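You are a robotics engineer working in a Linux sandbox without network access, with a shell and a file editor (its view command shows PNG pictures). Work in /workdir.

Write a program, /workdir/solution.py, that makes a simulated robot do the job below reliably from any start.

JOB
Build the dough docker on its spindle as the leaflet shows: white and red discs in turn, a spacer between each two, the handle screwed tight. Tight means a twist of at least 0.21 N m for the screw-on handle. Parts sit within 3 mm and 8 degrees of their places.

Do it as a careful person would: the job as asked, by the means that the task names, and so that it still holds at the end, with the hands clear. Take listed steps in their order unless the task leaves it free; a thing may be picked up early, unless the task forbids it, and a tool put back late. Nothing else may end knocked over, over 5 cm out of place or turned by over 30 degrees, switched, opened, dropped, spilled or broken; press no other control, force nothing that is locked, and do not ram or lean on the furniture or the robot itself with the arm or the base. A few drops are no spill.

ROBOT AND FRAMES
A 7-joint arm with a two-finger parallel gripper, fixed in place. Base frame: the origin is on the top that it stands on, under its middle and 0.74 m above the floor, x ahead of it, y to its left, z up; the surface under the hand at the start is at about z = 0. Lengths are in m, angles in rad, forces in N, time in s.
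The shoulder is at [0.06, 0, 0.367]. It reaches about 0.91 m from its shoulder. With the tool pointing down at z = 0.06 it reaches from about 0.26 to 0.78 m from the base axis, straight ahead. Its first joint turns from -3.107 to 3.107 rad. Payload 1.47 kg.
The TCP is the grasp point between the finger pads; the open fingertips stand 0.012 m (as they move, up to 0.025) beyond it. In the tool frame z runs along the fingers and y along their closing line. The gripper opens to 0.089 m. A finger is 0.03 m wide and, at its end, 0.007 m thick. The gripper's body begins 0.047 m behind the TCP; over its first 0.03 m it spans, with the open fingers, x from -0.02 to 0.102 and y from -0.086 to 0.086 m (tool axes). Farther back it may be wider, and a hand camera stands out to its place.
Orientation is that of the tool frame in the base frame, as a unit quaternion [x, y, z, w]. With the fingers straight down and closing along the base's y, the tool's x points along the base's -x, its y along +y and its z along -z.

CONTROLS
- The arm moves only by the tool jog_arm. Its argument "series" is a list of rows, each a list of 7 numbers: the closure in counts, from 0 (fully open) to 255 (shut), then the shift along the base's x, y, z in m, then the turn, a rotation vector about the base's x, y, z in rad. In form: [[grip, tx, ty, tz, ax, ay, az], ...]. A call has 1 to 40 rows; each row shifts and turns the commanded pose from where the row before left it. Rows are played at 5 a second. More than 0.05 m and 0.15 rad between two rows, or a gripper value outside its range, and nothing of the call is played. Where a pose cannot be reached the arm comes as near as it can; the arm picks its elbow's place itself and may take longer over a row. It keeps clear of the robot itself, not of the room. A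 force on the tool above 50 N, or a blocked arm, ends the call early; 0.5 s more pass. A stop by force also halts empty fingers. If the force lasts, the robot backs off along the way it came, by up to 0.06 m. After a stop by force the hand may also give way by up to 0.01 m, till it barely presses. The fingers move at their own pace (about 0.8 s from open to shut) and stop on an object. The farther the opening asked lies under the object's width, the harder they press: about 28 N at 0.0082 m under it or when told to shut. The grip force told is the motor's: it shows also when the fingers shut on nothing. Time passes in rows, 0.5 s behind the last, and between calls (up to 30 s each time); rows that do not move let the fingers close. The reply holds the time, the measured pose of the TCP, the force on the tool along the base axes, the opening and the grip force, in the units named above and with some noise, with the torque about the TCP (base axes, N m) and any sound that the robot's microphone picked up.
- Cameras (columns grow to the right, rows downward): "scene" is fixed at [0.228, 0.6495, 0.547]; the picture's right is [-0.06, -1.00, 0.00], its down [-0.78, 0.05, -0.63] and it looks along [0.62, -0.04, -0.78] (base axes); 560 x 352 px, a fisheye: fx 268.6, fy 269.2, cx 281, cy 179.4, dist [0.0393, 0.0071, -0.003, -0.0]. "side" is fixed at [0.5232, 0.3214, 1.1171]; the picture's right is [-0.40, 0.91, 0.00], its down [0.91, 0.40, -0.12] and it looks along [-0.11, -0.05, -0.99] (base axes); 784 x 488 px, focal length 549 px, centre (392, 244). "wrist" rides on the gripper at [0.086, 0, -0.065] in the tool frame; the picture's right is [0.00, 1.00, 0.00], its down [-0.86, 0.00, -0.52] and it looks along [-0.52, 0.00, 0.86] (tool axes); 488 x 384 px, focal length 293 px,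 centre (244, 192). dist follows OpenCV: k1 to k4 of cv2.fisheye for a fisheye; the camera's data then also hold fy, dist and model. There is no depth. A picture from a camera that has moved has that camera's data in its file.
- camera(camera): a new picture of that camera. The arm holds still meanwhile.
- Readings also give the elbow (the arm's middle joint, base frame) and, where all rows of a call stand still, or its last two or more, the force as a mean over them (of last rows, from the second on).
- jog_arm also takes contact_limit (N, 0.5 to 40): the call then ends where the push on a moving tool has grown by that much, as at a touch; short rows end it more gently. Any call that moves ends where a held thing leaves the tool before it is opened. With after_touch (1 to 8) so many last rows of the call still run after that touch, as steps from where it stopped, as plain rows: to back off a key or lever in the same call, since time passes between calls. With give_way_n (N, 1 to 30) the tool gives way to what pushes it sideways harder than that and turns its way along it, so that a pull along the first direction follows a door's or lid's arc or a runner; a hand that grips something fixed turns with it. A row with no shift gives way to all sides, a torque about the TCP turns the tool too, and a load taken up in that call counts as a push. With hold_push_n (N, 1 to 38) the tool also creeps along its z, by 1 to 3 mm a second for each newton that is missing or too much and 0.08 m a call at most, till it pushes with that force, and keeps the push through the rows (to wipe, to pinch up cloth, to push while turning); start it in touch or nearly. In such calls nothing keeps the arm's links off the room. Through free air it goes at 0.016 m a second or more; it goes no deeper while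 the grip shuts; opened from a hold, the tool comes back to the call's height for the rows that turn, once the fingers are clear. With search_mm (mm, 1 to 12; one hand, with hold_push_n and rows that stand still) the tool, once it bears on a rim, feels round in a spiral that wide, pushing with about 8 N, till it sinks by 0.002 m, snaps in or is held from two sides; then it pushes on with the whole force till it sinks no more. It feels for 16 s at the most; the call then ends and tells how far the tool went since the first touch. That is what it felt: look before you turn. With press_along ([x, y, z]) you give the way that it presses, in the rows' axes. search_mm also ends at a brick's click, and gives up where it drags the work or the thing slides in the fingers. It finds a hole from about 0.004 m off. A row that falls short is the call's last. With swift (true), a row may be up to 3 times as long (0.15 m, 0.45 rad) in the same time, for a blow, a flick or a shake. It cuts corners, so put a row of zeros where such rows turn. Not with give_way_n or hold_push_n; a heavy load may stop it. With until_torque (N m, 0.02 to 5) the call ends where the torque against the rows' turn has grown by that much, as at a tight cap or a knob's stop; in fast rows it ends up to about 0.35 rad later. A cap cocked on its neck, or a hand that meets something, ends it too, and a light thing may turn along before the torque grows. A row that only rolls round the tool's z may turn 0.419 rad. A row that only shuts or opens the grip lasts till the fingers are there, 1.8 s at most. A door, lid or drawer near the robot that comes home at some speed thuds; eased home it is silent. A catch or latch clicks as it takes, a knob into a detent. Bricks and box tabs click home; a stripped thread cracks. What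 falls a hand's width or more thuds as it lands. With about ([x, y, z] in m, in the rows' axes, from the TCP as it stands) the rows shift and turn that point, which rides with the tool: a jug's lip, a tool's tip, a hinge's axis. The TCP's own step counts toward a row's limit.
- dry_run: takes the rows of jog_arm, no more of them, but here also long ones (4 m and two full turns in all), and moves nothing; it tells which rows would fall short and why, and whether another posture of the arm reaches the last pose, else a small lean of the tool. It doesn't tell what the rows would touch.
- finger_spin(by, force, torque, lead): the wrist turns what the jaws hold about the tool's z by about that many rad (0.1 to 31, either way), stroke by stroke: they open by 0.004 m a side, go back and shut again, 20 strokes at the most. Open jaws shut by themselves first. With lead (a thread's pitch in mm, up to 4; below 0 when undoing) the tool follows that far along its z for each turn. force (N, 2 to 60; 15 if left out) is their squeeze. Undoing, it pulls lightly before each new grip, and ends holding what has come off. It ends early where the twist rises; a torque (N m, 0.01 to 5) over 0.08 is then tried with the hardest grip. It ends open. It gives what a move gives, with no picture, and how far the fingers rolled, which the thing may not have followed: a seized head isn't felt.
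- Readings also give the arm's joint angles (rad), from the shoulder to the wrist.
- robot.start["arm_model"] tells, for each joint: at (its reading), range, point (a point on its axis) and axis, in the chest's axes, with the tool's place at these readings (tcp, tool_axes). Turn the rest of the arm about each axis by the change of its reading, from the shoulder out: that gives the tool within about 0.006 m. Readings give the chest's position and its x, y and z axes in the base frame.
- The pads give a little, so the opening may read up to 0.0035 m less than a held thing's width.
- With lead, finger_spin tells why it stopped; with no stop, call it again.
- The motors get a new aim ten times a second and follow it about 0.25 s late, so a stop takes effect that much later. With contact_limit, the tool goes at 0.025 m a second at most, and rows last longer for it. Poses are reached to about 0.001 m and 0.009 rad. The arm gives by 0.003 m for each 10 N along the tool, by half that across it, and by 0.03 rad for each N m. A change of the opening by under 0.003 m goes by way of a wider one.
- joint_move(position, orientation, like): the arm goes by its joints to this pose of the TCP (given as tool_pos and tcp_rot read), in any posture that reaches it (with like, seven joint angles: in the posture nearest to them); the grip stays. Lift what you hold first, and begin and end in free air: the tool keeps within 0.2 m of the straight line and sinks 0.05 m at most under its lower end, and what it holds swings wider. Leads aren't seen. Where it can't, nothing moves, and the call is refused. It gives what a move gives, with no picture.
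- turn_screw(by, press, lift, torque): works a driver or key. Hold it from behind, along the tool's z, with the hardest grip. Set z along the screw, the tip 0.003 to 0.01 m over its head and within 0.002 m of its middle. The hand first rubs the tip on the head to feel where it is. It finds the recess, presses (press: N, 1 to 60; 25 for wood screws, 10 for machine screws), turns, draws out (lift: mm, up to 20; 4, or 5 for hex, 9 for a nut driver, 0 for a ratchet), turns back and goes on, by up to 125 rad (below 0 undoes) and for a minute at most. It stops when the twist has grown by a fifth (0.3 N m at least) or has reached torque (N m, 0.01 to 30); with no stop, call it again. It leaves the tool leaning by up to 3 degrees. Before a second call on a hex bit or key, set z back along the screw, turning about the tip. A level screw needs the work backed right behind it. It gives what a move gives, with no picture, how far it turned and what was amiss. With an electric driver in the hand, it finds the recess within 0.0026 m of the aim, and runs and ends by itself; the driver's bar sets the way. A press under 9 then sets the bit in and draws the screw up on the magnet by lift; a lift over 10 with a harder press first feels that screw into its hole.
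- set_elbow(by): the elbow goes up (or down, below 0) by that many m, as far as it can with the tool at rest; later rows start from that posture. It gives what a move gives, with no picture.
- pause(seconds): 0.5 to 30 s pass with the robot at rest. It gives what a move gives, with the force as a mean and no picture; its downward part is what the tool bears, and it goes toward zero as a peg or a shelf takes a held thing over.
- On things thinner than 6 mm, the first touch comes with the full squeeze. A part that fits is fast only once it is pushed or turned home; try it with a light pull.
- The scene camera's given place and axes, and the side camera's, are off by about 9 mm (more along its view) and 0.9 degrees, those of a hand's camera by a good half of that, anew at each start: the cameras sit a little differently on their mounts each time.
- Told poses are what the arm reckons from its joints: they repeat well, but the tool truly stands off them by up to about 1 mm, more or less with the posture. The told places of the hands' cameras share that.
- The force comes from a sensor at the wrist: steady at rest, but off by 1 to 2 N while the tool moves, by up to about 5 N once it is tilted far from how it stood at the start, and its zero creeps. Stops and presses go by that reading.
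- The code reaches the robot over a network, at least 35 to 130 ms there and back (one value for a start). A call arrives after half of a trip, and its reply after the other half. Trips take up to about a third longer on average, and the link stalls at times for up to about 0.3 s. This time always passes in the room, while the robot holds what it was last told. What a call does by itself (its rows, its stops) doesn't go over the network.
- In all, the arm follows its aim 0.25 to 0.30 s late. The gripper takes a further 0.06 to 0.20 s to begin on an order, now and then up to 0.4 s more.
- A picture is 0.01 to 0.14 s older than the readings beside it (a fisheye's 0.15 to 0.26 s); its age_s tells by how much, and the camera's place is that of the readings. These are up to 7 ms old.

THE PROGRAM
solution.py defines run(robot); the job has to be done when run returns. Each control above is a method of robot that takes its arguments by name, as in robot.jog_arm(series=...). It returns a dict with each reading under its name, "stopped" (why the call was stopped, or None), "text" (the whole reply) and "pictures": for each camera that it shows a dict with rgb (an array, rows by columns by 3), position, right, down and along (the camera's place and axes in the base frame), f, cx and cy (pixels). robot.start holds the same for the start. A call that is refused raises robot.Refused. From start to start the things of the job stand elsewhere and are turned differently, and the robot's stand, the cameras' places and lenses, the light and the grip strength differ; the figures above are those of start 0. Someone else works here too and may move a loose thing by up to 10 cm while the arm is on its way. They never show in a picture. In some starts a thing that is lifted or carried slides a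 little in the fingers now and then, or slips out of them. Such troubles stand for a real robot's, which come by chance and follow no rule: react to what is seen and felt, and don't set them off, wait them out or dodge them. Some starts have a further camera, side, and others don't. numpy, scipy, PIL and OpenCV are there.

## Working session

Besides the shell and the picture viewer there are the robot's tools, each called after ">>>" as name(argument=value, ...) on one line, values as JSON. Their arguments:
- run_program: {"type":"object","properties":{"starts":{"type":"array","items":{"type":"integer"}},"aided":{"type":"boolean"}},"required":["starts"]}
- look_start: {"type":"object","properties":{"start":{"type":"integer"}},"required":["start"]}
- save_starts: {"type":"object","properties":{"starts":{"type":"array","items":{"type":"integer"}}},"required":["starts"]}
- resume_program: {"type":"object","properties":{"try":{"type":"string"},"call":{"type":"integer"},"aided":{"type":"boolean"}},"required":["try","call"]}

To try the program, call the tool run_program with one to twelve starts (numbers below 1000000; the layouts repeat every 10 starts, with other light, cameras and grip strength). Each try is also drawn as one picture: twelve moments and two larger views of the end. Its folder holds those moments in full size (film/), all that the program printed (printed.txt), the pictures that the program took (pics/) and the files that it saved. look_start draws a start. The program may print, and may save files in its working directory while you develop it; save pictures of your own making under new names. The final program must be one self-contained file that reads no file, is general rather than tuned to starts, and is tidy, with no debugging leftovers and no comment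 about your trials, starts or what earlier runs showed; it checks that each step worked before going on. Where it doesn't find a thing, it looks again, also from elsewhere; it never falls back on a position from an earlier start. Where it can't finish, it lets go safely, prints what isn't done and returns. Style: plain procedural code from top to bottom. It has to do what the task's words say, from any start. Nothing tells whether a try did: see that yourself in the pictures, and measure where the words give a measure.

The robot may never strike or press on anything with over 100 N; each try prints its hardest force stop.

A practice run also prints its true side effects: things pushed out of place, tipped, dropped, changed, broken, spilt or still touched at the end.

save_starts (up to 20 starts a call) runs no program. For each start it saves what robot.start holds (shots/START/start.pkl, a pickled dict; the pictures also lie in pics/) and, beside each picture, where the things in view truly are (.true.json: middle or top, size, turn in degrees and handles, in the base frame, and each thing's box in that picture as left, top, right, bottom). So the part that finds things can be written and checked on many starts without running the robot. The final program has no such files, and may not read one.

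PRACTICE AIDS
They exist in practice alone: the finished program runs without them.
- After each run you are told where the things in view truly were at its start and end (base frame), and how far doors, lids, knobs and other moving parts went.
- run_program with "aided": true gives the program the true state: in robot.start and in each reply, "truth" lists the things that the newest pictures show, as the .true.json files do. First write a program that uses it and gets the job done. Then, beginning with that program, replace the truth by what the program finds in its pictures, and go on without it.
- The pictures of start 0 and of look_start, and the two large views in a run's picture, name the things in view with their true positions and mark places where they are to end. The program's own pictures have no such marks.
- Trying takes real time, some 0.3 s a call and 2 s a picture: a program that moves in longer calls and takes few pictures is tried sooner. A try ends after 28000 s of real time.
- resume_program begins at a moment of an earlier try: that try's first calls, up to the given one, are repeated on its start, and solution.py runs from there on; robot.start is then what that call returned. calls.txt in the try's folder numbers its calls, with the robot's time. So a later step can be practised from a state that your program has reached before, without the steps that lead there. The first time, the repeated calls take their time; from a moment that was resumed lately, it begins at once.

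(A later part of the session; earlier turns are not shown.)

```bash
cd /workdir; ls runs/003_start6 runs/003_start6/pics | tr '\n' ' '; cut -c1-250 runs/003_start6/printed.txt | head -28; cat > w/sheet.py <<'E'
import sys,glob,cv2,numpy as np
# sheet.py out scale cols files...
out,sc,cols=sys.argv[1],float(sys.argv[2]),int(sys.argv[3])
ims=[]
for f in sys.argv[4:]:
    im=cv2.imread(f); im=cv2.resize(im,(int(488*sc),int(384*sc)),interpolation=cv2.INTER_CUBIC if sc>1 else cv2.INTER_AREA)
    cv2.putText(im,f.split('/')[-1][:12],(3,14),0,0.5,(0,255,255),1); ims.append(im)
while len(ims)%cols: ims.append(ims[0]*0)
cv2.imwrite(out,np.vstack([np.hstack(ims[i:i+cols]) for i in range(0,len(ims),cols)]))
E
f=($(ls runs/003_start6/pics/*wrist.png)); python3 w/sheet.py w/a.png 1.8 2 ${f[@]:2:4}; python3 w/sheet.py w/b.png 1.2 3 ${f[@]:6:9}
```

```text
runs/003_start6: calls.txt film film.png pics printed.txt shot_1.pkl shot_10.pkl shot_11.pkl shot_12.pkl shot_13.pkl shot_14.pkl shot_2.pkl shot_3.pkl shot_4.pkl shot_5.pkl shot_6.pkl shot_7.pkl shot_8.pkl shot_9.pkl solution.py  runs/003_start6/pics: 000_scene.json 000_scene.png 000_side.json 000_side.png 000_wrist.json 000_wrist.png 006_wrist.json 006_wrist.png 011_wrist.json 011_wrist.png 016_wrist.json 016_wrist.png 020_wrist.json 020_wrist.png 025_wrist.json 025_wrist.png 030_wrist.json 030_wrist.png 032_wrist.json 032_wrist.png 034_wrist.json 034_wrist.png 041_wrist.json 041_wrist.png 043_wrist.json 043_wrist.png 046_wrist.json 046_wrist.png 049_wrist.json 049_wrist.png 052_wrist.json 052_wrist.png 054_wrist.json 054_wrist.png jm [ 0.42 -0.05  0.4 ] [-0.14 -0.39 -0.    2.22  0.    1.32 -1.71] 0.0 -> [0.4202, -0.0495, 0.3995] [-0.162, -0.391, 0.021, 2.218, 0.007, 1.316, -1.714] 
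go [ 0.4202 -0.0195  0.36  ] -> [0.4198, -0.0194, 0.3608] F [0.4, 0.1, 0.4] T [0.01, 0.03, 0.0] w 0.0887 0.1 None joints allow a turn about the tool's z of: [5.76, -1.571]
go [ 0.5    -0.1068  0.36  ] -> [0.4993, -0.1074, 0.3605] F [-0.1, 0.2, 0.1] T [-0.03, -0.01, 0.0] w 0.0887 0.0 None joints allow a turn about the tool's z of: [4.363, -1.571]
go [ 0.5    -0.1368  0.3152] -> [0.5, -0.137, 0.3161] F [0.2, 0.2, 0.1] T [-0.04, 0.0, 0.0] w 0.0887 0.2 None joints allow a turn about the tool's z of: [4.363, -1.571]
go [ 0.5    -0.1068  0.36  ] -> [0.4991, -0.107, 0.3602] F [0.3, 0.3, 0.0] T [-0.04, 0.03, -0.01] w 0.0887 0.0 None joints allow a turn about the tool's z of: [4.363, -1.571]
go [ 0.58   -0.2465  0.36  ] -> [0.5795, -0.2473, 0.3606] F [0.5, -0.2, -0.1] T [0.01, 0.06, -0.02] w 0.0887 0.2 None joints allow a turn about the tool's z of: [4.712, -1.396]
go [ 0.58   -0.2765  0.2835] -> [0.5793, -0.277, 0.2843] F [0.2, 0.3, 0.0] T [-0.06, 0.03, 0.0] w 0.0887 0.0 None joints allow a turn about the tool's z of: [5.585, -1.571]
go [ 0.58   -0.2465  0.36  ] -> [0.5795, -0.2467, 0.3606] F [0.1, 0.2, -0.2] T [-0.04, 0.01, 0.0] w 0.0887 0.1 None joints allow a turn about the tool's z of: [4.712, -1.396]
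go [ 0.42   -0.2632  0.36  ] -> [0.4199, -0.2625, 0.3602] F [0.1, -0.3, 0.1] T [0.04, 0.01, 0.01] w 0.0887 0.0 None joints allow a turn about the tool's z of: [5.061, -1.222]
go [ 0.42   -0.2932  0.2987] -> [0.4194, -0.2933, 0.2998] F [0.2, -0.1, 0.3] T [0.02, 0.01, -0.01] w 0.0887 0.1 None joints allow a turn about the tool's z of: [4.887, -1.222]
go [ 0.42   -0.2632  0.36  ] -> [0.4191, -0.2626, 0.3597] F [0.1, 0.1, 0.0] T [-0.01, 0.0, -0.01] w 0.0887 0.0 None joints allow a turn about the tool's z of: [5.061, -1.222]
go [ 0.58   -0.2227  0.36  ] -> [0.5797, -0.2223, 0.3603] F [0.4, 0.0, 0.3] T [0.01, 0.03, -0.01] w 0.0887 0.0 None joints allow a turn about the tool's z of: [4.887, -1.396]
go [ 0.58   -0.2527  0.1673] -> [0.5803, -0.2532, 0.168] F [0.0, 0.4, 0.3] T [-0.05, -0.02, 0.03] w 0.0887 0.0 None joints allow a turn about the tool's z of: [5.585, -1.745]
go [ 0.58   -0.2227  0.36  ] -> [0.579, -0.2226, 0.3607] F [0.5, 0.1, 0.0] T [-0.02, 0.05, -0.03] w 0.0887 0.0 None joints allow a turn about the tool's z of: [4.887, -1.396]
go [ 0.3666 -0.2432  0.36  ] -> [0.3659, -0.2428, 0.36] F [0.2, -0.3, 0.2] T [0.05, 0.02, 0.0] w 0.0887 0.1 None joints allow a turn about the tool's z of: [6.283, -1.396]
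go [ 0.3666 -0.2732  0.1729] -> [0.3659, -0.2733, 0.1736] F [-0.1, -0.1, -0.2] T [0.02, -0.02, 0.0] w 0.0887 0.0 None joints allow a turn about the tool's z of: [5.236, -0.698]
go [ 0.3666 -0.2432  0.36  ] -> [0.3658, -0.243, 0.3606] F [-0.4, 0.1, 0.2] T [-0.01, -0.06, 0.02] w 0.0887 0.0 None joints allow a turn about the tool's z of: [6.283, -1.396]
go [ 0.43 -0.13  0.36] -> [0.4291, -0.1295, 0.3603] F [0.0, -0.1, -0.1] T [0.0, 0.01, 0.0] w 0.0887 0.0 None joints allow a turn about the tool's z of: [5.934, -1.222]
go [ 0.43 -0.13  0.3 ] -> [0.4297, -0.13, 0.301] F [0.0, -0.1, 0.4] T [0.02, -0.01, 0.0] w 0.0887 0.1 None joints allow a turn about the tool's z of: [5.76, -1.222]
go [ 0.43 -0.13  0.26] -> [0.4293, -0.1301, 0.2606] F [0.2, 0.0, 0.2] T [-0.01, 0.01, 0.01] w 0.0887 0.0 None joints allow a turn about the tool's z of: [5.061, -1.222]
go [ 0.43  -0.13   0.245] -> [0.4295, -0.1307, 0.2456] F [0.3, 0.0, 0.1] T [0.01, 0.03, 0.0] w 0.0887 0.1 None joints allow a turn about the tool's z of: [5.061, -1.047]
go [ 0.43 -0.13  0.3 ] -> [0.4295, -0.1299, 0.3015] F [0.3, -0.2, 0.3] T [0.02, 0.02, 0.0] w 0.0887 0.0 None joints allow a turn about the tool's z of: [5.76, -1.222]
go [ 0.52 -0.06  0.3 ] -> [0.5187, -0.0596, 0.3002] F [-0.1, 0.0, 0.2] T [0.0, -0.02, -0.01] w 0.0887 0.0 None joints allow a turn about the tool's z of: [4.712, -1.222]
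go [ 0.52 -0.06  0.3 ] -> [0.5191, -0.0603, 0.3002] F [-0.1, 0.0, 0.1] T [0.0, -0.02, 0.0] w 0.0887 0.1 None joints allow a turn about the tool's z of: [3.142, -2.793]
go [ 0.586 -0.099  0.12 ] -> [0.5857, -0.0989, 0.1203] F [0.2, -0.2, 0.3] T [0.04, 0.0, 0.0] w 0.0887 0.2 None joints allow a turn about the tool's z of: [4.014, -3.491]
go [ 0.586 -0.099  0.03 ] -> [0.5859, -0.0988, 0.0309] F [0.5, -0.3, 0.2] T [0.05, 0.05, -0.01] w 0.0887 0.0 None joints allow a turn about the tool's z of: [4.014, -3.491]
go [ 0.586 -0.099  0.12 ] -> [0.5848, -0.099, 0.12] F [0.3, 0.2, 0.2] T [-0.04, 0.03, 0.0] w 0.0887 0.0 None joints allow a turn about the tool's z of: [4.014, -3.491]
go [0.531 0.01  0.12 ] -> [0.5302, 0.0093, 0.1208] F [0.0, -0.2, -0.1] T [0.03, -0.01, 0.0] w 0.0887 0.0 None joints allow a turn about the tool's z of: [3.84, -3.665]
```

View /workdir/w/a.png

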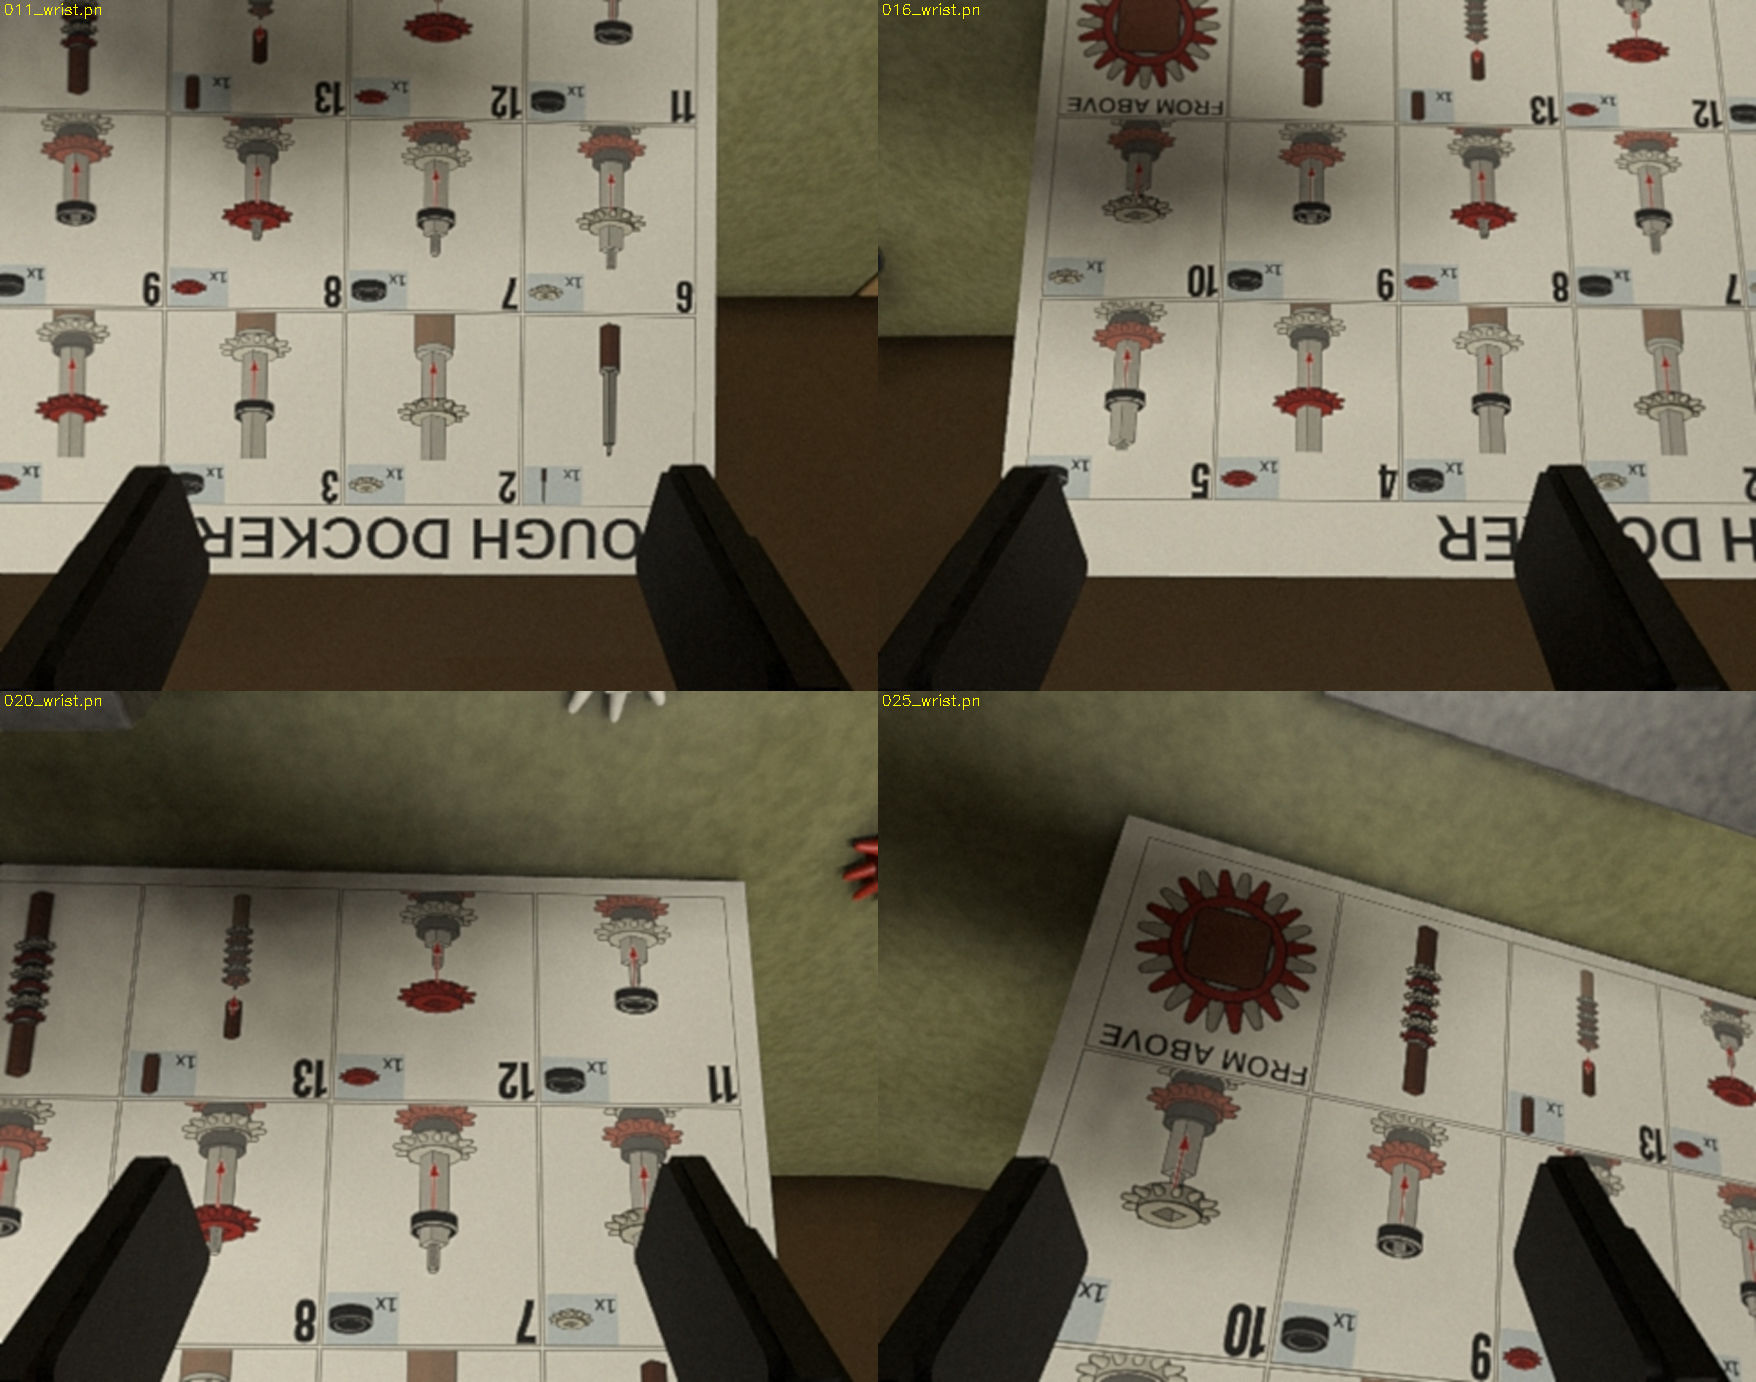

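View /workdir/w/b.png

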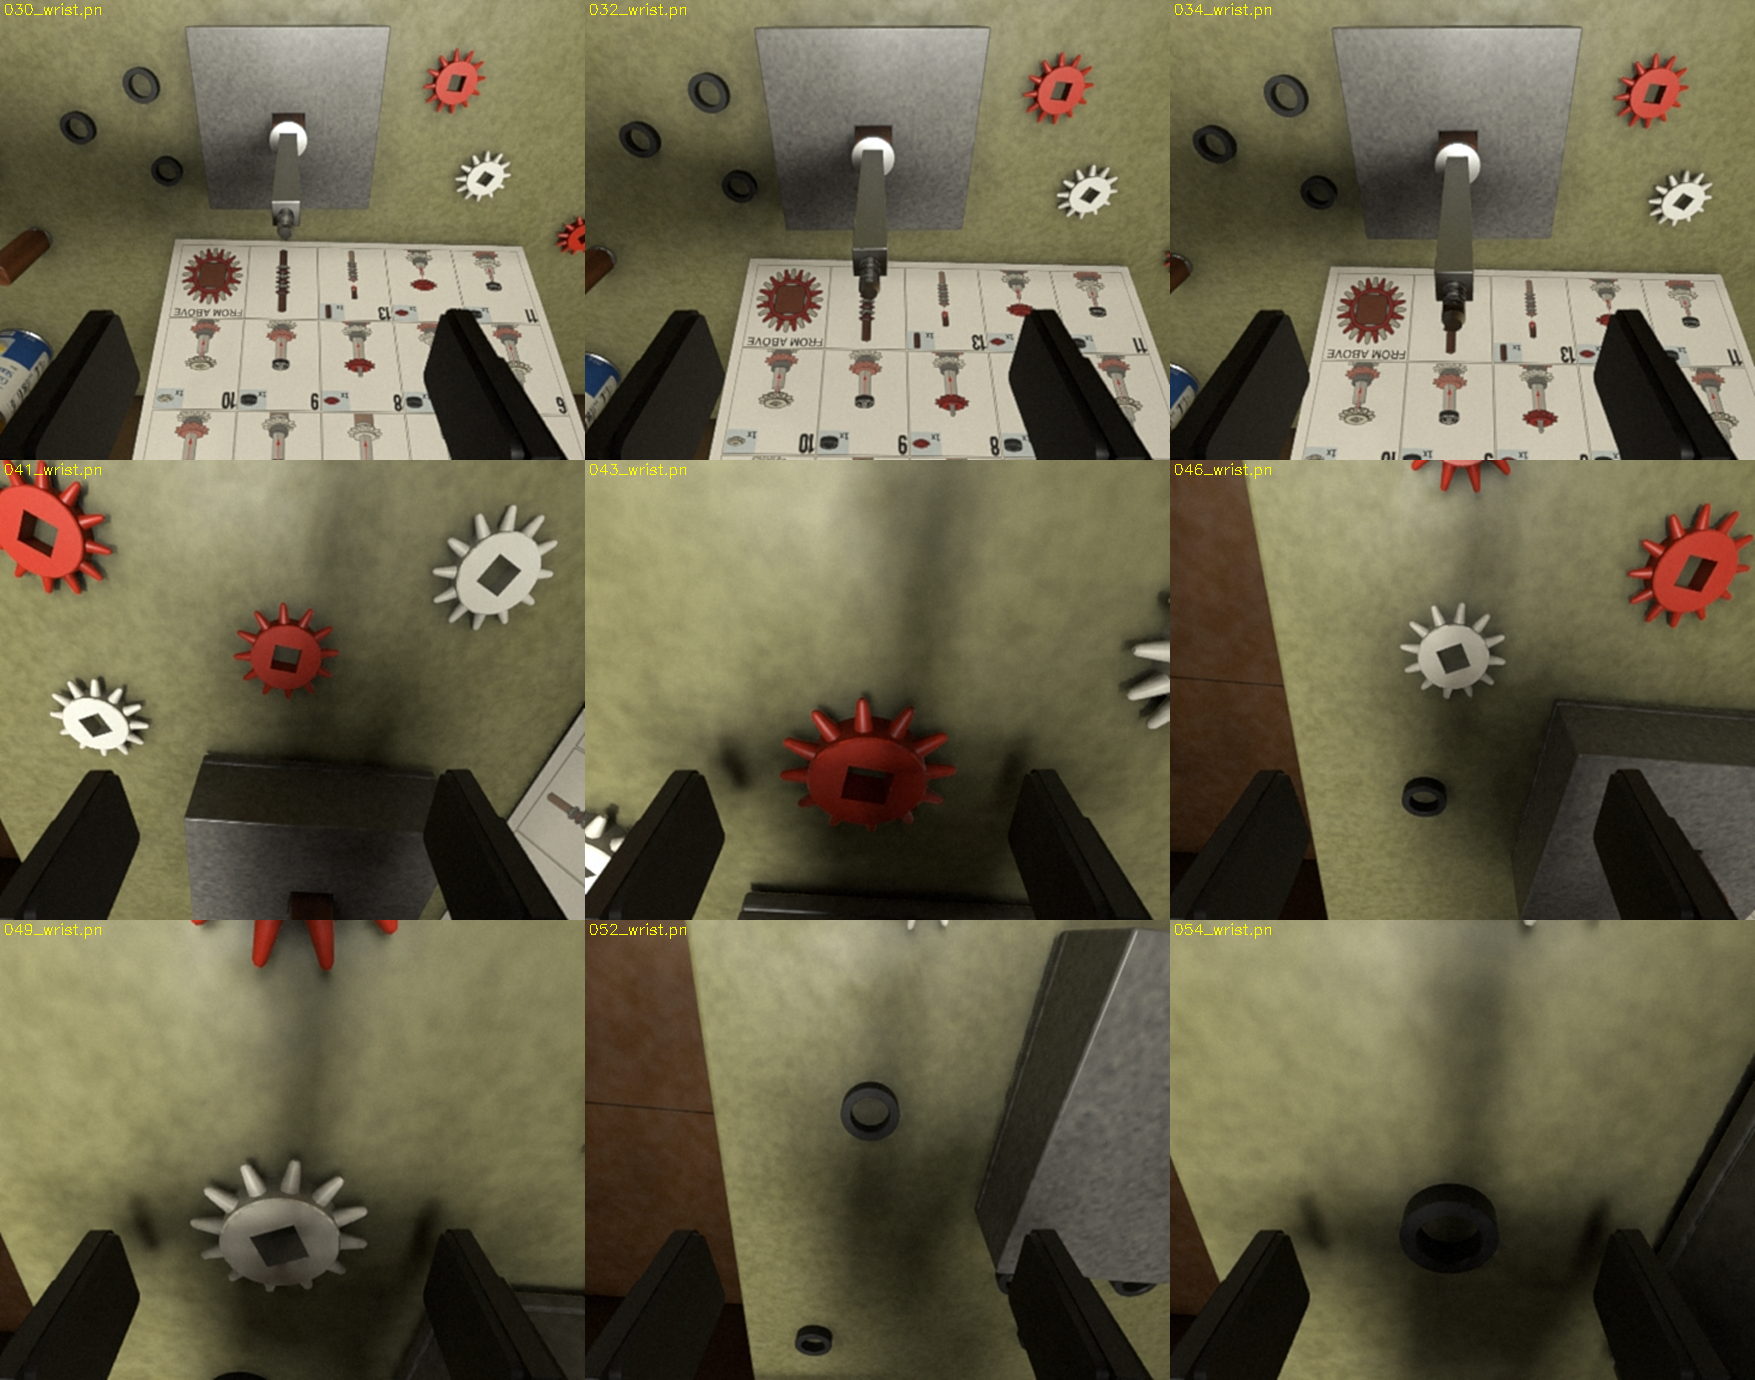

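```bash
cd /workdir; cat > w/z.py <<'E'
import cv2,numpy as np
d='runs/003_start6/pics/'
def c(n,x,y,w,s,g=0.6):
    im=cv2.imread(d+n+'_wrist.png')[y:y+w,x:x+w]
    im=(255*(im/255.)**g).astype(np.uint8)
    return cv2.resize(im,(s,s),interpolation=cv2.INTER_CUBIC)
a=np.hstack([c('034',190,220,100,560),c('034',195,90,100,560),c('043',155,175,165,560)])
b=np.hstack([c('049',150,175,165,560),c('054',180,205,110,560),c('030',0,170,80,560)])
cv2.imwrite('w/a.png',np.vstack([a,b]))
E
python3 w/z.py; python3 -c "
import pickle
r=pickle.load(open('runs/003_start6/shot_8.pkl','rb'))
print(r['text'][:1500]); print(r.keys()); print({k:v for k,v in r['pictures']['wrist'].items() if k!='rgb'}); print(r['truth'])"
```

```text
taken
dict_keys(['stopped', 'text', 'taken', 'truth', 'pictures'])
{'position': array([ 0.4286, -0.0442,  0.3097]), 'right': array([ 1.0e+00,  2.6e-03, -9.0e-04]), 'down': array([ 0.0027, -0.8552,  0.5184]), 'along': array([ 6.000e-04, -5.184e-01, -8.552e-01]), 'f': 293.3, 'cx': 244.0, 'cy': 192.0, 'age_s': 0.038}
[{'name': 'pin disc', 'centre': [0.531, 0.01, 0.006], 'size': [0.058, 0.058, 0.012], 'yaw': -154.0, 'tilt': 0, 'foot_top_z': [0.0, 0.012]}, {'name': 'spacer ring', 'centre': [0.415, 0.021, 0.005], 'size': [0.032, 0.032, 0.01], 'yaw': 156.0, 'tilt': 0, 'foot_top_z': [0.0, 0.01]}, {'name': 'pin disc', 'centre': [0.586, -0.099, 0.006], 'size': [0.057, 0.057, 0.012], 'yaw': 173.0, 'tilt': 0, 'foot_top_z': [0.0, 0.012]}, {'name': 'spacer ring', 'centre': [0.291, -0.101, 0.005], 'size': [0.032, 0.032, 0.01], 'yaw': -180.0, 'tilt': 0, 'foot_top_z': [0.0, 0.01]}, {'name': 'pin disc', 'centre': [0.639, -0.195, 0.006], 'size': [0.058, 0.058, 0.012], 'yaw': -116.0, 'tilt': 0, 'foot_top_z': [0.0, 0.012]}, {'name': 'spacer ring', 'centre': [0.194, 0.05, 0.005], 'size':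 [0.032, 0.032, 0.01], 'yaw': -155.0, 'tilt': 0, 'foot_top_z': [0.0, 0.01]}, {'name': 'pin disc', 'centre': [0.636, 0.016, 0.006], 'size': [0.057, 0.057, 0.012], 'yaw': -117.0, 'tilt': 0, 'foot_top_z': [0.0, 0.012]}, {'name': 'spacer ring', 'centre': [0.299, -0.188, 0.005], 'size': [0.032, 0.032, 0.01], 'yaw': -169.0, 'tilt': 0, 'foot_top_z': [0.0, 0.01]}, {'name': 'pin disc', 'centre': [0.736, -0.018, 0.006], 'size': [0.058, 0.058, 0.012], 'yaw': -81.0, 'tilt': 0, 'foot_top_z': [0.0, 0.012]}, {'name': 'spacer ring', 'centre': [0.218, -0.141, 0.005], 'size': [0.032, 0.032, 0.01], 'yaw': -173.0, 'tilt': 0, 'foot_top_z': [0.0, 0.01]}, {'name': 'pin disc', 'centre': [0.778, -0.27, 0.006], 'size': [0.057, 0.057, 0.012], 'yaw': -45.0, 'tilt': 0, 'foot_top_z': [0.0, 0.012]}, {'name': 'screw-on handle', 'centre': [0.127, -0.273, 0.039], 'size': [0.03, 0.03, 0.077], 'yaw': 179.0, 'tilt': 0, 'foot_top_z': [0.0, 0.077]}, {'name': 'docker spindle', 'centre': [0.43, -0.13, 0.12], 'size': [0.03, 0.03, 0.215], 'yaw': -180.0, 'tilt': 0, 'foot_top_z': [0.012, 0.227]}, {'name': 'granite holder', 'centre': [0.43, -0.13, 0.028], 'size': [0.156, 0.156, 0.056], 'yaw': -180.0, 'tilt': 0, 'foot_top_z': [0.0, 0.056]}, {'name': 'leaflet', 'centre': [0.5, -0.376, 0.133], 'size': [0.42, 0.193, 0.265], 'yaw': 178.0, 'tilt': 0, 'foot_top_z': [0.0, 0.265]}]
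```

View /workdir/w/a.png

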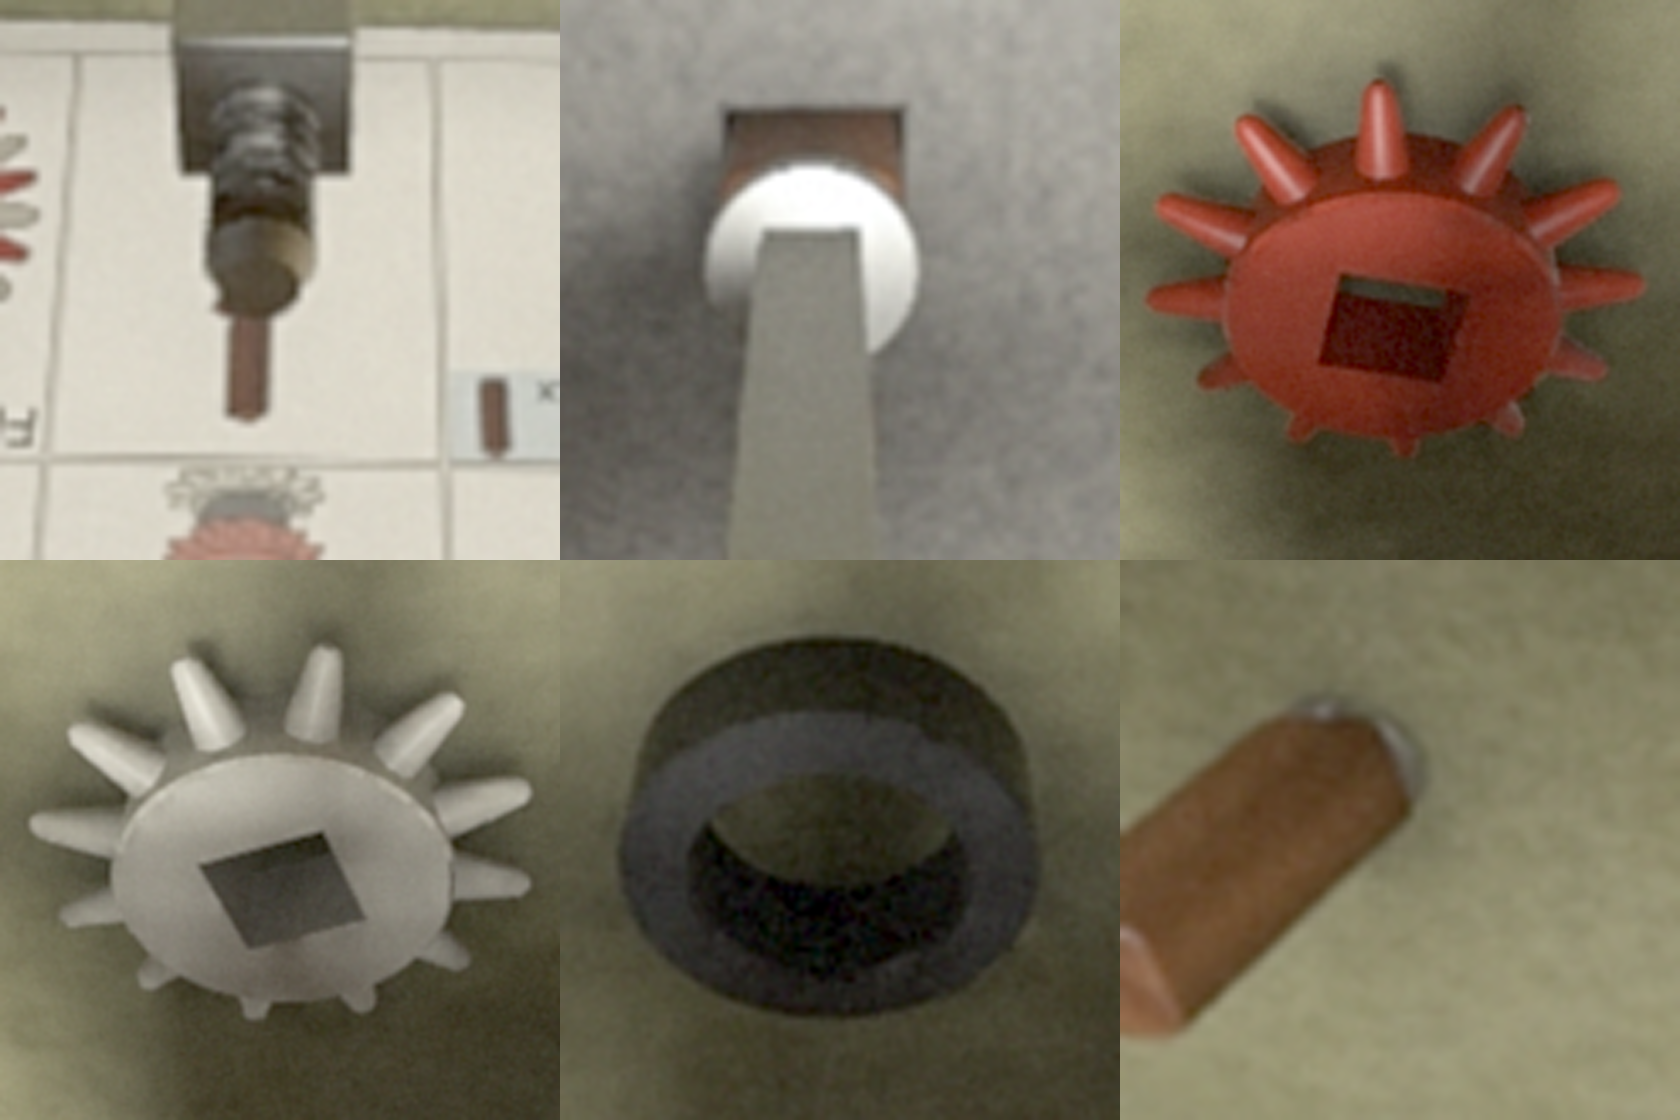

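```bash
cd /workdir; cat > w/vis0.py <<'E'
import numpy as np, cv2, pickle
from scipy.spatial.transform import Rotation as Rot
from scipy.optimize import least_squares
def unit(v): return v/np.linalg.norm(v,axis=-1,keepdims=True)
def rv(w): return cv2.Rodrigues(np.asarray(w,float))[0]
def mkview(pic):
    R=np.c_[pic['right'],pic['down'],pic['along']]; u,_,v=np.linalg.svd(R)
    return dict(p=np.array(pic['position']),R=u@v,f=pic['f'],c=np.array([pic['cx'],pic['cy']])-0.5,img=cv2.GaussianBlur(pic['rgb'].astype(np.float32),(0,0),0.6),rgb=pic['rgb'])
def campose(v,m): return v['p']+v['R']@m[:3], v['R']@rv(m[3:])
def proj(v,m,P):
    p,R=campose(v,m); q=(P-p)@R
    return v['c']+v['f']*q[...,:2]/q[...,2:]
def sample(img,uv):
    s=uv.shape[:-1]; uv=uv.reshape(s[0],-1,2).astype(np.float32)
    return cv2.remap(img,uv[...,0],uv[...,1],cv2.INTER_CUBIC,borderMode=cv2.BORDER_REPLICATE).reshape(*s,-1)
def find_edges(v,uv,n,reach):
    s=np.arange(-reach-1,reach+1.01,0.5); t=np.c_[-n[:,1],n[:,0]]
    g=uv[:,None,None]+s[None,:,None,None]*n[:,None,None]+np.array([-1,0,1.])[None,None,:,None]*t[:,None,None]
    pr=sample(v['img'],g).mean(2)
    d=np.linalg.norm(pr[:,2:]-pr[:,:-2],axis=2); s=s[1:-1]
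    peak=(d[:,1:-1]>=d[:,:-2])&(d[:,1:-1]>d[:,2:])
    sc=d[:,1:-1]*peak*np.exp(-0.5*(s[1:-1]/reach)**2)
    k=sc.argmax(1)+1; i=np.arange(len(k))
    a,b,c=d[i,k-1],d[i,k],d[i,k+1]
    off=s[k]+0.25*(a-c)/np.minimum(a-2*b+c,-1e-6)
    ok=(sc.max(1)>0)&(uv[:,0]>3)&(uv[:,0]<484)&(uv[:,1]>3)&(uv[:,1]<380)
    return uv+np.where(ok,off,0)[:,None]*n, ok*np.clip(b/12,0,1)
def circle(r,z,n):
    a=(np.arange(n)+0.5)*2*np.pi/n; u=np.c_[np.cos(a),np.sin(a),0*a]
    return u*r+[0,0,z], np.c_[-u[:,1],u[:,0],0*a], u
def square(h,z,n,part=0.8):
    P=[];T=[];U=[]
    for k in range(4):
        u=np.array([np.cos(k*np.pi/2),np.sin(k*np.pi/2),0]); t=np.array([-u[1],u[0],0])
        for s in np.linspace(-part,part,n): P.append(u*h+t*h*s+[0,0,z]); T.append(t); U.append(u)
    return np.array(P),np.array(T),np.array(U)
def behind(P,eye,z,r):
    k=(z-P[:,2])/(eye[2]-P[:,2]); Q=P+k[:,None]*(eye-P)
    return (k>0)&(np.hypot(Q[:,0],Q[:,1])<r)
def disc(eye,G,red):
    P1,T1,_=circle(G['hub'],G['dh'],48); P2,T2,_=square(G['hole'],G['dh'],7,0.7)
    a=np.arange(12)*np.pi/6+red*np.pi/12; u=np.c_[np.cos(a),np.sin(a),0*a]
    side=unit(np.cross(u,eye-0.025*u)); P=[];T=[]
    for r in (0.0225,0.0245,0.0265):
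        for s in (-1,1):
            P.append(u*r+s*side*(G['pin']-G['taper']*(r-0.0245))); T.append(u-s*side*G['taper'])
    P.append(u*G['tip']);T.append(side)
    P=np.vstack(P);T=np.vstack(T)
    vis=~behind(P,eye,0.006,0.0208)
    return np.vstack([P1,P2,P]),np.vstack([T1,T2,T]),np.r_[np.ones(76,bool),vis]
def ring(eye,G):
    h=G['rh']
    P1,T1,_=circle(G['ro'],h,48);P2,T2,_=circle(G['ri'],h,36);P3,T3,U3=circle(G['ro'],-h,48);P4,T4,U4=circle(G['ri'],-h,36)
    return np.vstack([P1,P2,P3,P4]),np.vstack([T1,T2,T3,T4]),np.r_[np.ones(84,bool),np.sum(U3*unit(eye-P3),1)>0.12,behind(P4,eye,h,0.0098)]
def spindle(eye,G):
    P=[];T=[];V=[]
    def add(p,t,v): P.append(p);T.append(t);V.append(np.broadcast_to(v,len(p)))
    def shaft_hides(p,r=0.011):
        e=eye[:2]-p[:,:2]; k=-np.sum(p[:,:2]*e,1)/np.sum(e*e,1)
        return (k>0)&(np.linalg.norm(p[:,:2]+k[:,None]*e,axis=1)<r)&(p[:,2]+k*(eye[2]-p[:,2])<0.23)
    p,t,u=square(G['sh'],G['zs'],6,0.7); add(p,t,~shaft_hides(p,0.005))
    p,t,u=square(G['sh'],G['zc'],5,0.7); add(p,t,u@eye>0.02)
    p,t,u=circle(G['col'],G['zc'],36); add(p,t,~shaft_hides(p))
    p,t,u=square(G['hold'],G['zh'],14,0.9); add(p,t,~shaft_hides(p,0.016))
    for sx in (-1,1):
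        for sy in (-1,1):
            z=np.linspace(0.095,0.2,22); p=np.c_[0*z+sx*G['sh'],0*z+sy*G['sh'],z]
            add(p,np.tile([0,0,1.],(len(z),1)),(sx*eye[0]>0.007)!=(sy*eye[1]>0.007))
    side=unit(np.array([-eye[1],eye[0],0])); z=np.linspace(0.216,0.223,6)
    for s in (-1,1): add(s*side*G['stud']+z[:,None]*[0,0,1],np.tile([0,0,1.],(6,1)),True)
    p,t,u=circle(G['st'],G['zt'],16); add(p,t,u@unit(eye*[1,1,0])<-0.3)
    return np.vstack(P),np.vstack(T),np.concatenate(V)
E
cat > w/ba0.py <<'E'
import sys; sys.path.insert(0,'w')
from vis0 import *
G=dict(hub=0.02,dh=0.006,hole=0.0074,pin=0.0022,taper=0.15,tip=0.029,ro=0.016,ri=0.0105,rh=0.005,sh=0.007,zs=0.207,zc=0.087,col=0.015,hold=0.078,zh=0.056,stud=0.004,st=0.003,zt=0.227)
S=[pickle.load(open(f'runs/003_start6/shot_{i}.pkl','rb')) for i in range(6,15)]
V=[mkview(s['pictures']['wrist']) for s in S]
O=[]
for t in S[2]['truth']:
    k={'pin disc':'red' if t['size'][0]<0.0575 else 'white','spacer ring':'ring','docker spindle':'spindle'}.get(t['name'])
    if k: O.append([k,np.r_[t['centre'][:2],0 if k=='spindle' else t['centre'][2],np.radians(t['yaw'])]])
def model(k,x,v,m,G):
    R=rv([0,0,x[3]]); eye=(campose(v,m)[0]-x[:3])@R
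    P,T,vis=disc(eye,G,k=='red') if k in('red','white') else ring(eye,G) if k=='ring' else spindle(eye,G)
    return P@R.T+x[:3],T@R.T,vis
def pn(k,x,v,m,G):
    P,T,vis=model(k,x,v,m,G); uv=proj(v,m,P); t=unit(proj(v,m,P+1e-4*T)-uv)
    return uv,np.c_[-t[:,1],t[:,0]],vis
m=np.zeros(6)
pairs=[]
for i,v in enumerate(V):
    for j,(k,x) in enumerate(O):
        uv=proj(v,m,x[:3]+[0,0,0.1*(k=='spindle')]); d=(x[:3]-v['p'])@v['R'][:,2]
        if d>0 and 25<uv[0]<463 and 20<uv[1]<(250 if abs(uv[0]-244)>90 else 330) and not (k=='spindle' and i>2) and d<0.36: pairs.append((i,j))
print(pairs)
# coarse shift
obs=[]
for i,j in pairs:
    v=V[i];k,x=O[j]; uv,n,vis=pn(k,x,v,m,G); uv=uv[vis];n=n[vis]
    gx=cv2.Sobel(v['img'],-1,1,0)/8;gy=cv2.Sobel(v['img'],-1,0,1)/8
    sh=np.stack(np.meshgrid(np.arange(-18,19),np.arange(-18,19)),-1).reshape(-1,2)
    g=uv[:,None]+sh[None]
    e=np.linalg.norm(sample(gx,g)*n[:,0,None,None]+sample(gy,g)*n[:,1,None,None],axis=2)
    b=sh[np.sqrt(e).mean(0).argmax()]; obs.append((v,x[:3]+[0,0,0.1*(k=='spindle')],b)); 
m=least_squares(lambda m:np.r_[np.concatenate([proj(v,m,P)-proj(v,0*m,P)-b for v,P,b in obs]),m[:3]/0.005,m[3:]/0.01],m,loss='soft_l1').x; print(m)
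keys=['hub','hole','pin','taper','tip','ro','ri','rh','sh','zs','zc','col','hold','zh','stud','zt','dh']
for it,reach in enumerate([5,4,3,3,2,2,1.5]):
    M=[]
    for i,j in pairs:
        uv,n,vis=pn(*O[j],V[i],m,G); e,w=find_edges(V[i],uv,n,reach); M.append((e,n,w*vis))
    def unpack(z):
        g=dict(G); g.update(zip(keys,z[6:6+len(keys)])); return z[:6],g,z[6+len(keys):].reshape(-1,4)
    z0=np.r_[m,[G[k] for k in keys],np.concatenate([x for k,x in O])]
    def res(z):
        m,g,X=unpack(z); r=[]
        for (i,j),(e,n,w) in zip(pairs,M):
            P,_,_=model(O[j][0],X[j],V[i],m,g); r.append((np.sum((proj(V[i],m,P)-e)*n,1)*w)[w>0])
        r.append((X[:,2]-[{'ring':0.005,'spindle':0}.get(k,0.006) for k,x in O])/0.0003); r.append((z-z0)*3)
        return np.concatenate(r)
    s=least_squares(res,z0,loss='cauchy',f_scale=0.5,x_scale=0.001,max_nfev=8)
    m,G,X=unpack(s.x)
    for o,x in zip(O,X): o[1]=x
    print(reach,np.median(abs(s.fun)).round(3),(m*1000).round(2),{k:round(float(G[k])*1000,2) for k in keys})
for k,x in O: print(k,(x[:3]*1000).round(1),np.degrees(x[3]).round(1))
ims=[]
for i,v in enumerate(V):
    im=cv2.resize(v['rgb'][:,:,::-1],None,fx=4,fy=4,interpolation=cv2.INTER_CUBIC)
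    for a,j in pairs:
        if a==i:
            uv,n,vis=pn(*O[j],v,m,G)
            for p in uv[vis]: cv2.circle(im,tuple(((p+0.5)*4-0.5).round().astype(int).tolist()),1,(0,255,0),-1)
    ims.append(im)
cv2.imwrite('w/a.png',np.hstack([ims[2][:1200,500:1400],np.vstack([ims[4][700:1300,600:1300],ims[8][750:1350,600:1300]])]))
E
time python3 w/ba0.py
```

```text
[(0, 2), (0, 3), (0, 9), (0, 11), (1, 2), (1, 3), (1, 4), (1, 7), (1, 9), (1, 11), (2, 2), (2, 3), (2, 4), (2, 7), (2, 9), (2, 11), (3, 0), (3, 2), (3, 4), (3, 6), (4, 2), (5, 0), (5, 1), (5, 2), (6, 0), (7, 1), (8, 1)]
[ 0.00351907 -0.00042203  0.00462369 -0.00066588  0.00084466  0.00547245]
5 0.435 [ 3.49 -0.43  4.53 -0.73  0.81  5.61] {'hub': 18.92, 'hole': 6.99, 'pin': 1.74, 'taper': 150.0, 'tip': 29.03, 'ro': 15.79, 'ri': 10.49, 'rh': 4.37, 'sh': 6.93, 'zs': 207.02, 'zc': 86.97, 'col': 14.96, 'hold': 77.37, 'zh': 55.89, 'stud': 4.04, 'zt': 226.98, 'dh': 5.58}
4 0.257 [ 4.21  0.01  4.72  0.17 -3.14  7.49] {'hub': 18.96, 'hole': 7.17, 'pin': 1.84, 'taper': 149.83, 'tip': 29.01, 'ro': 15.96, 'ri': 10.29, 'rh': 4.15, 'sh': 6.86, 'zs': 207.37, 'zc': 87.29, 'col': 14.89, 'hold': 77.27, 'zh': 54.98, 'stud': 3.67, 'zt': 226.05, 'dh': 5.12}
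3 0.226 [ 4.19  0.21  4.76  0.49 -3.15  6.9 ] {'hub': 18.94, 'hole': 7.16, 'pin': 1.85, 'taper': 145.41, 'tip': 29.0, 'ro': 15.93, 'ri': 10.28, 'rh': 4.17, 'sh': 6.79, 'zs': 208.6, 'zc': 89.97, 'col': 14.73, 'hold': 76.44, 'zh': 58.02, 'stud': 3.79, 'zt': 227.02, 'dh': 5.14}
3 0.226 [ 4.2   0.23  4.77  0.52 -3.17  6.86] {'hub': 18.94, 'hole': 7.16, 'pin': 1.84, 'taper': 145.6, 'tip': 29.0, 'ro': 15.93, 'ri': 10.28, 'rh': 4.17, 'sh': 6.79, 'zs': 208.44, 'zc': 89.72, 'col': 14.75, 'hold': 76.53, 'zh': 57.73, 'stud': 3.78, 'zt': 226.96, 'dh': 5.12}
2 0.216 [ 4.21  0.29  4.73  0.57 -3.15  6.78] {'hub': 18.92, 'hole': 7.16, 'pin': 1.88, 'taper': 155.37, 'tip': 28.99, 'ro': 15.91, 'ri': 10.31, 'rh': 4.22, 'sh': 6.78, 'zs': 208.59, 'zc': 89.95, 'col': 14.74, 'hold': 76.47, 'zh': 57.99, 'stud': 3.78, 'zt': 227.07, 'dh': 5.16}
2 0.212 [ 4.22  0.33  4.73  0.66 -3.21  6.72] {'hub': 18.92, 'hole': 7.16, 'pin': 1.88, 'taper': 149.89, 'tip': 28.99, 'ro': 15.9, 'ri': 10.32, 'rh': 4.23, 'sh': 6.78, 'zs': 208.62, 'zc': 89.97, 'col': 14.74, 'hold': 76.48, 'zh': 58.0, 'stud': 3.78, 'zt': 227.1, 'dh': 5.19}
1.5 0.21 [ 4.24  0.38  4.72  0.72 -3.32  6.71] {'hub': 18.91, 'hole': 7.16, 'pin': 1.91, 'taper': 152.44, 'tip': 28.98, 'ro': 15.88, 'ri': 10.33, 'rh': 4.26, 'sh': 6.78, 'zs': 208.69, 'zc': 90.08, 'col': 14.74, 'hold': 76.46, 'zh': 58.19, 'stud': 3.77, 'zt': 227.17, 'dh': 5.23}
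white [529.8   9.8   6. ] -154.0
ring [414.6  20.7   5. ] 157.3
red [585.  -99.8   6.1] 173.1
ring [ 289.4 -101.2    5. ] -181.3
white [ 638.3 -195.7    6.4] -115.6
ring [194.  50.   5.] -155.0
red [635.8  14.9   5.9] -116.6
ring [ 297.6 -187.6    5. ] -171.0
white [736. -18.   6.] -81.0
ring [ 216.8 -140.9    5. ] -176.0
red [ 778. -270.    6.] -45.0
spindle [ 429.5 -129.3   -0. ] -180.1
real	0m21.976s
user	0m25.360s
sys	0m0.296s
```

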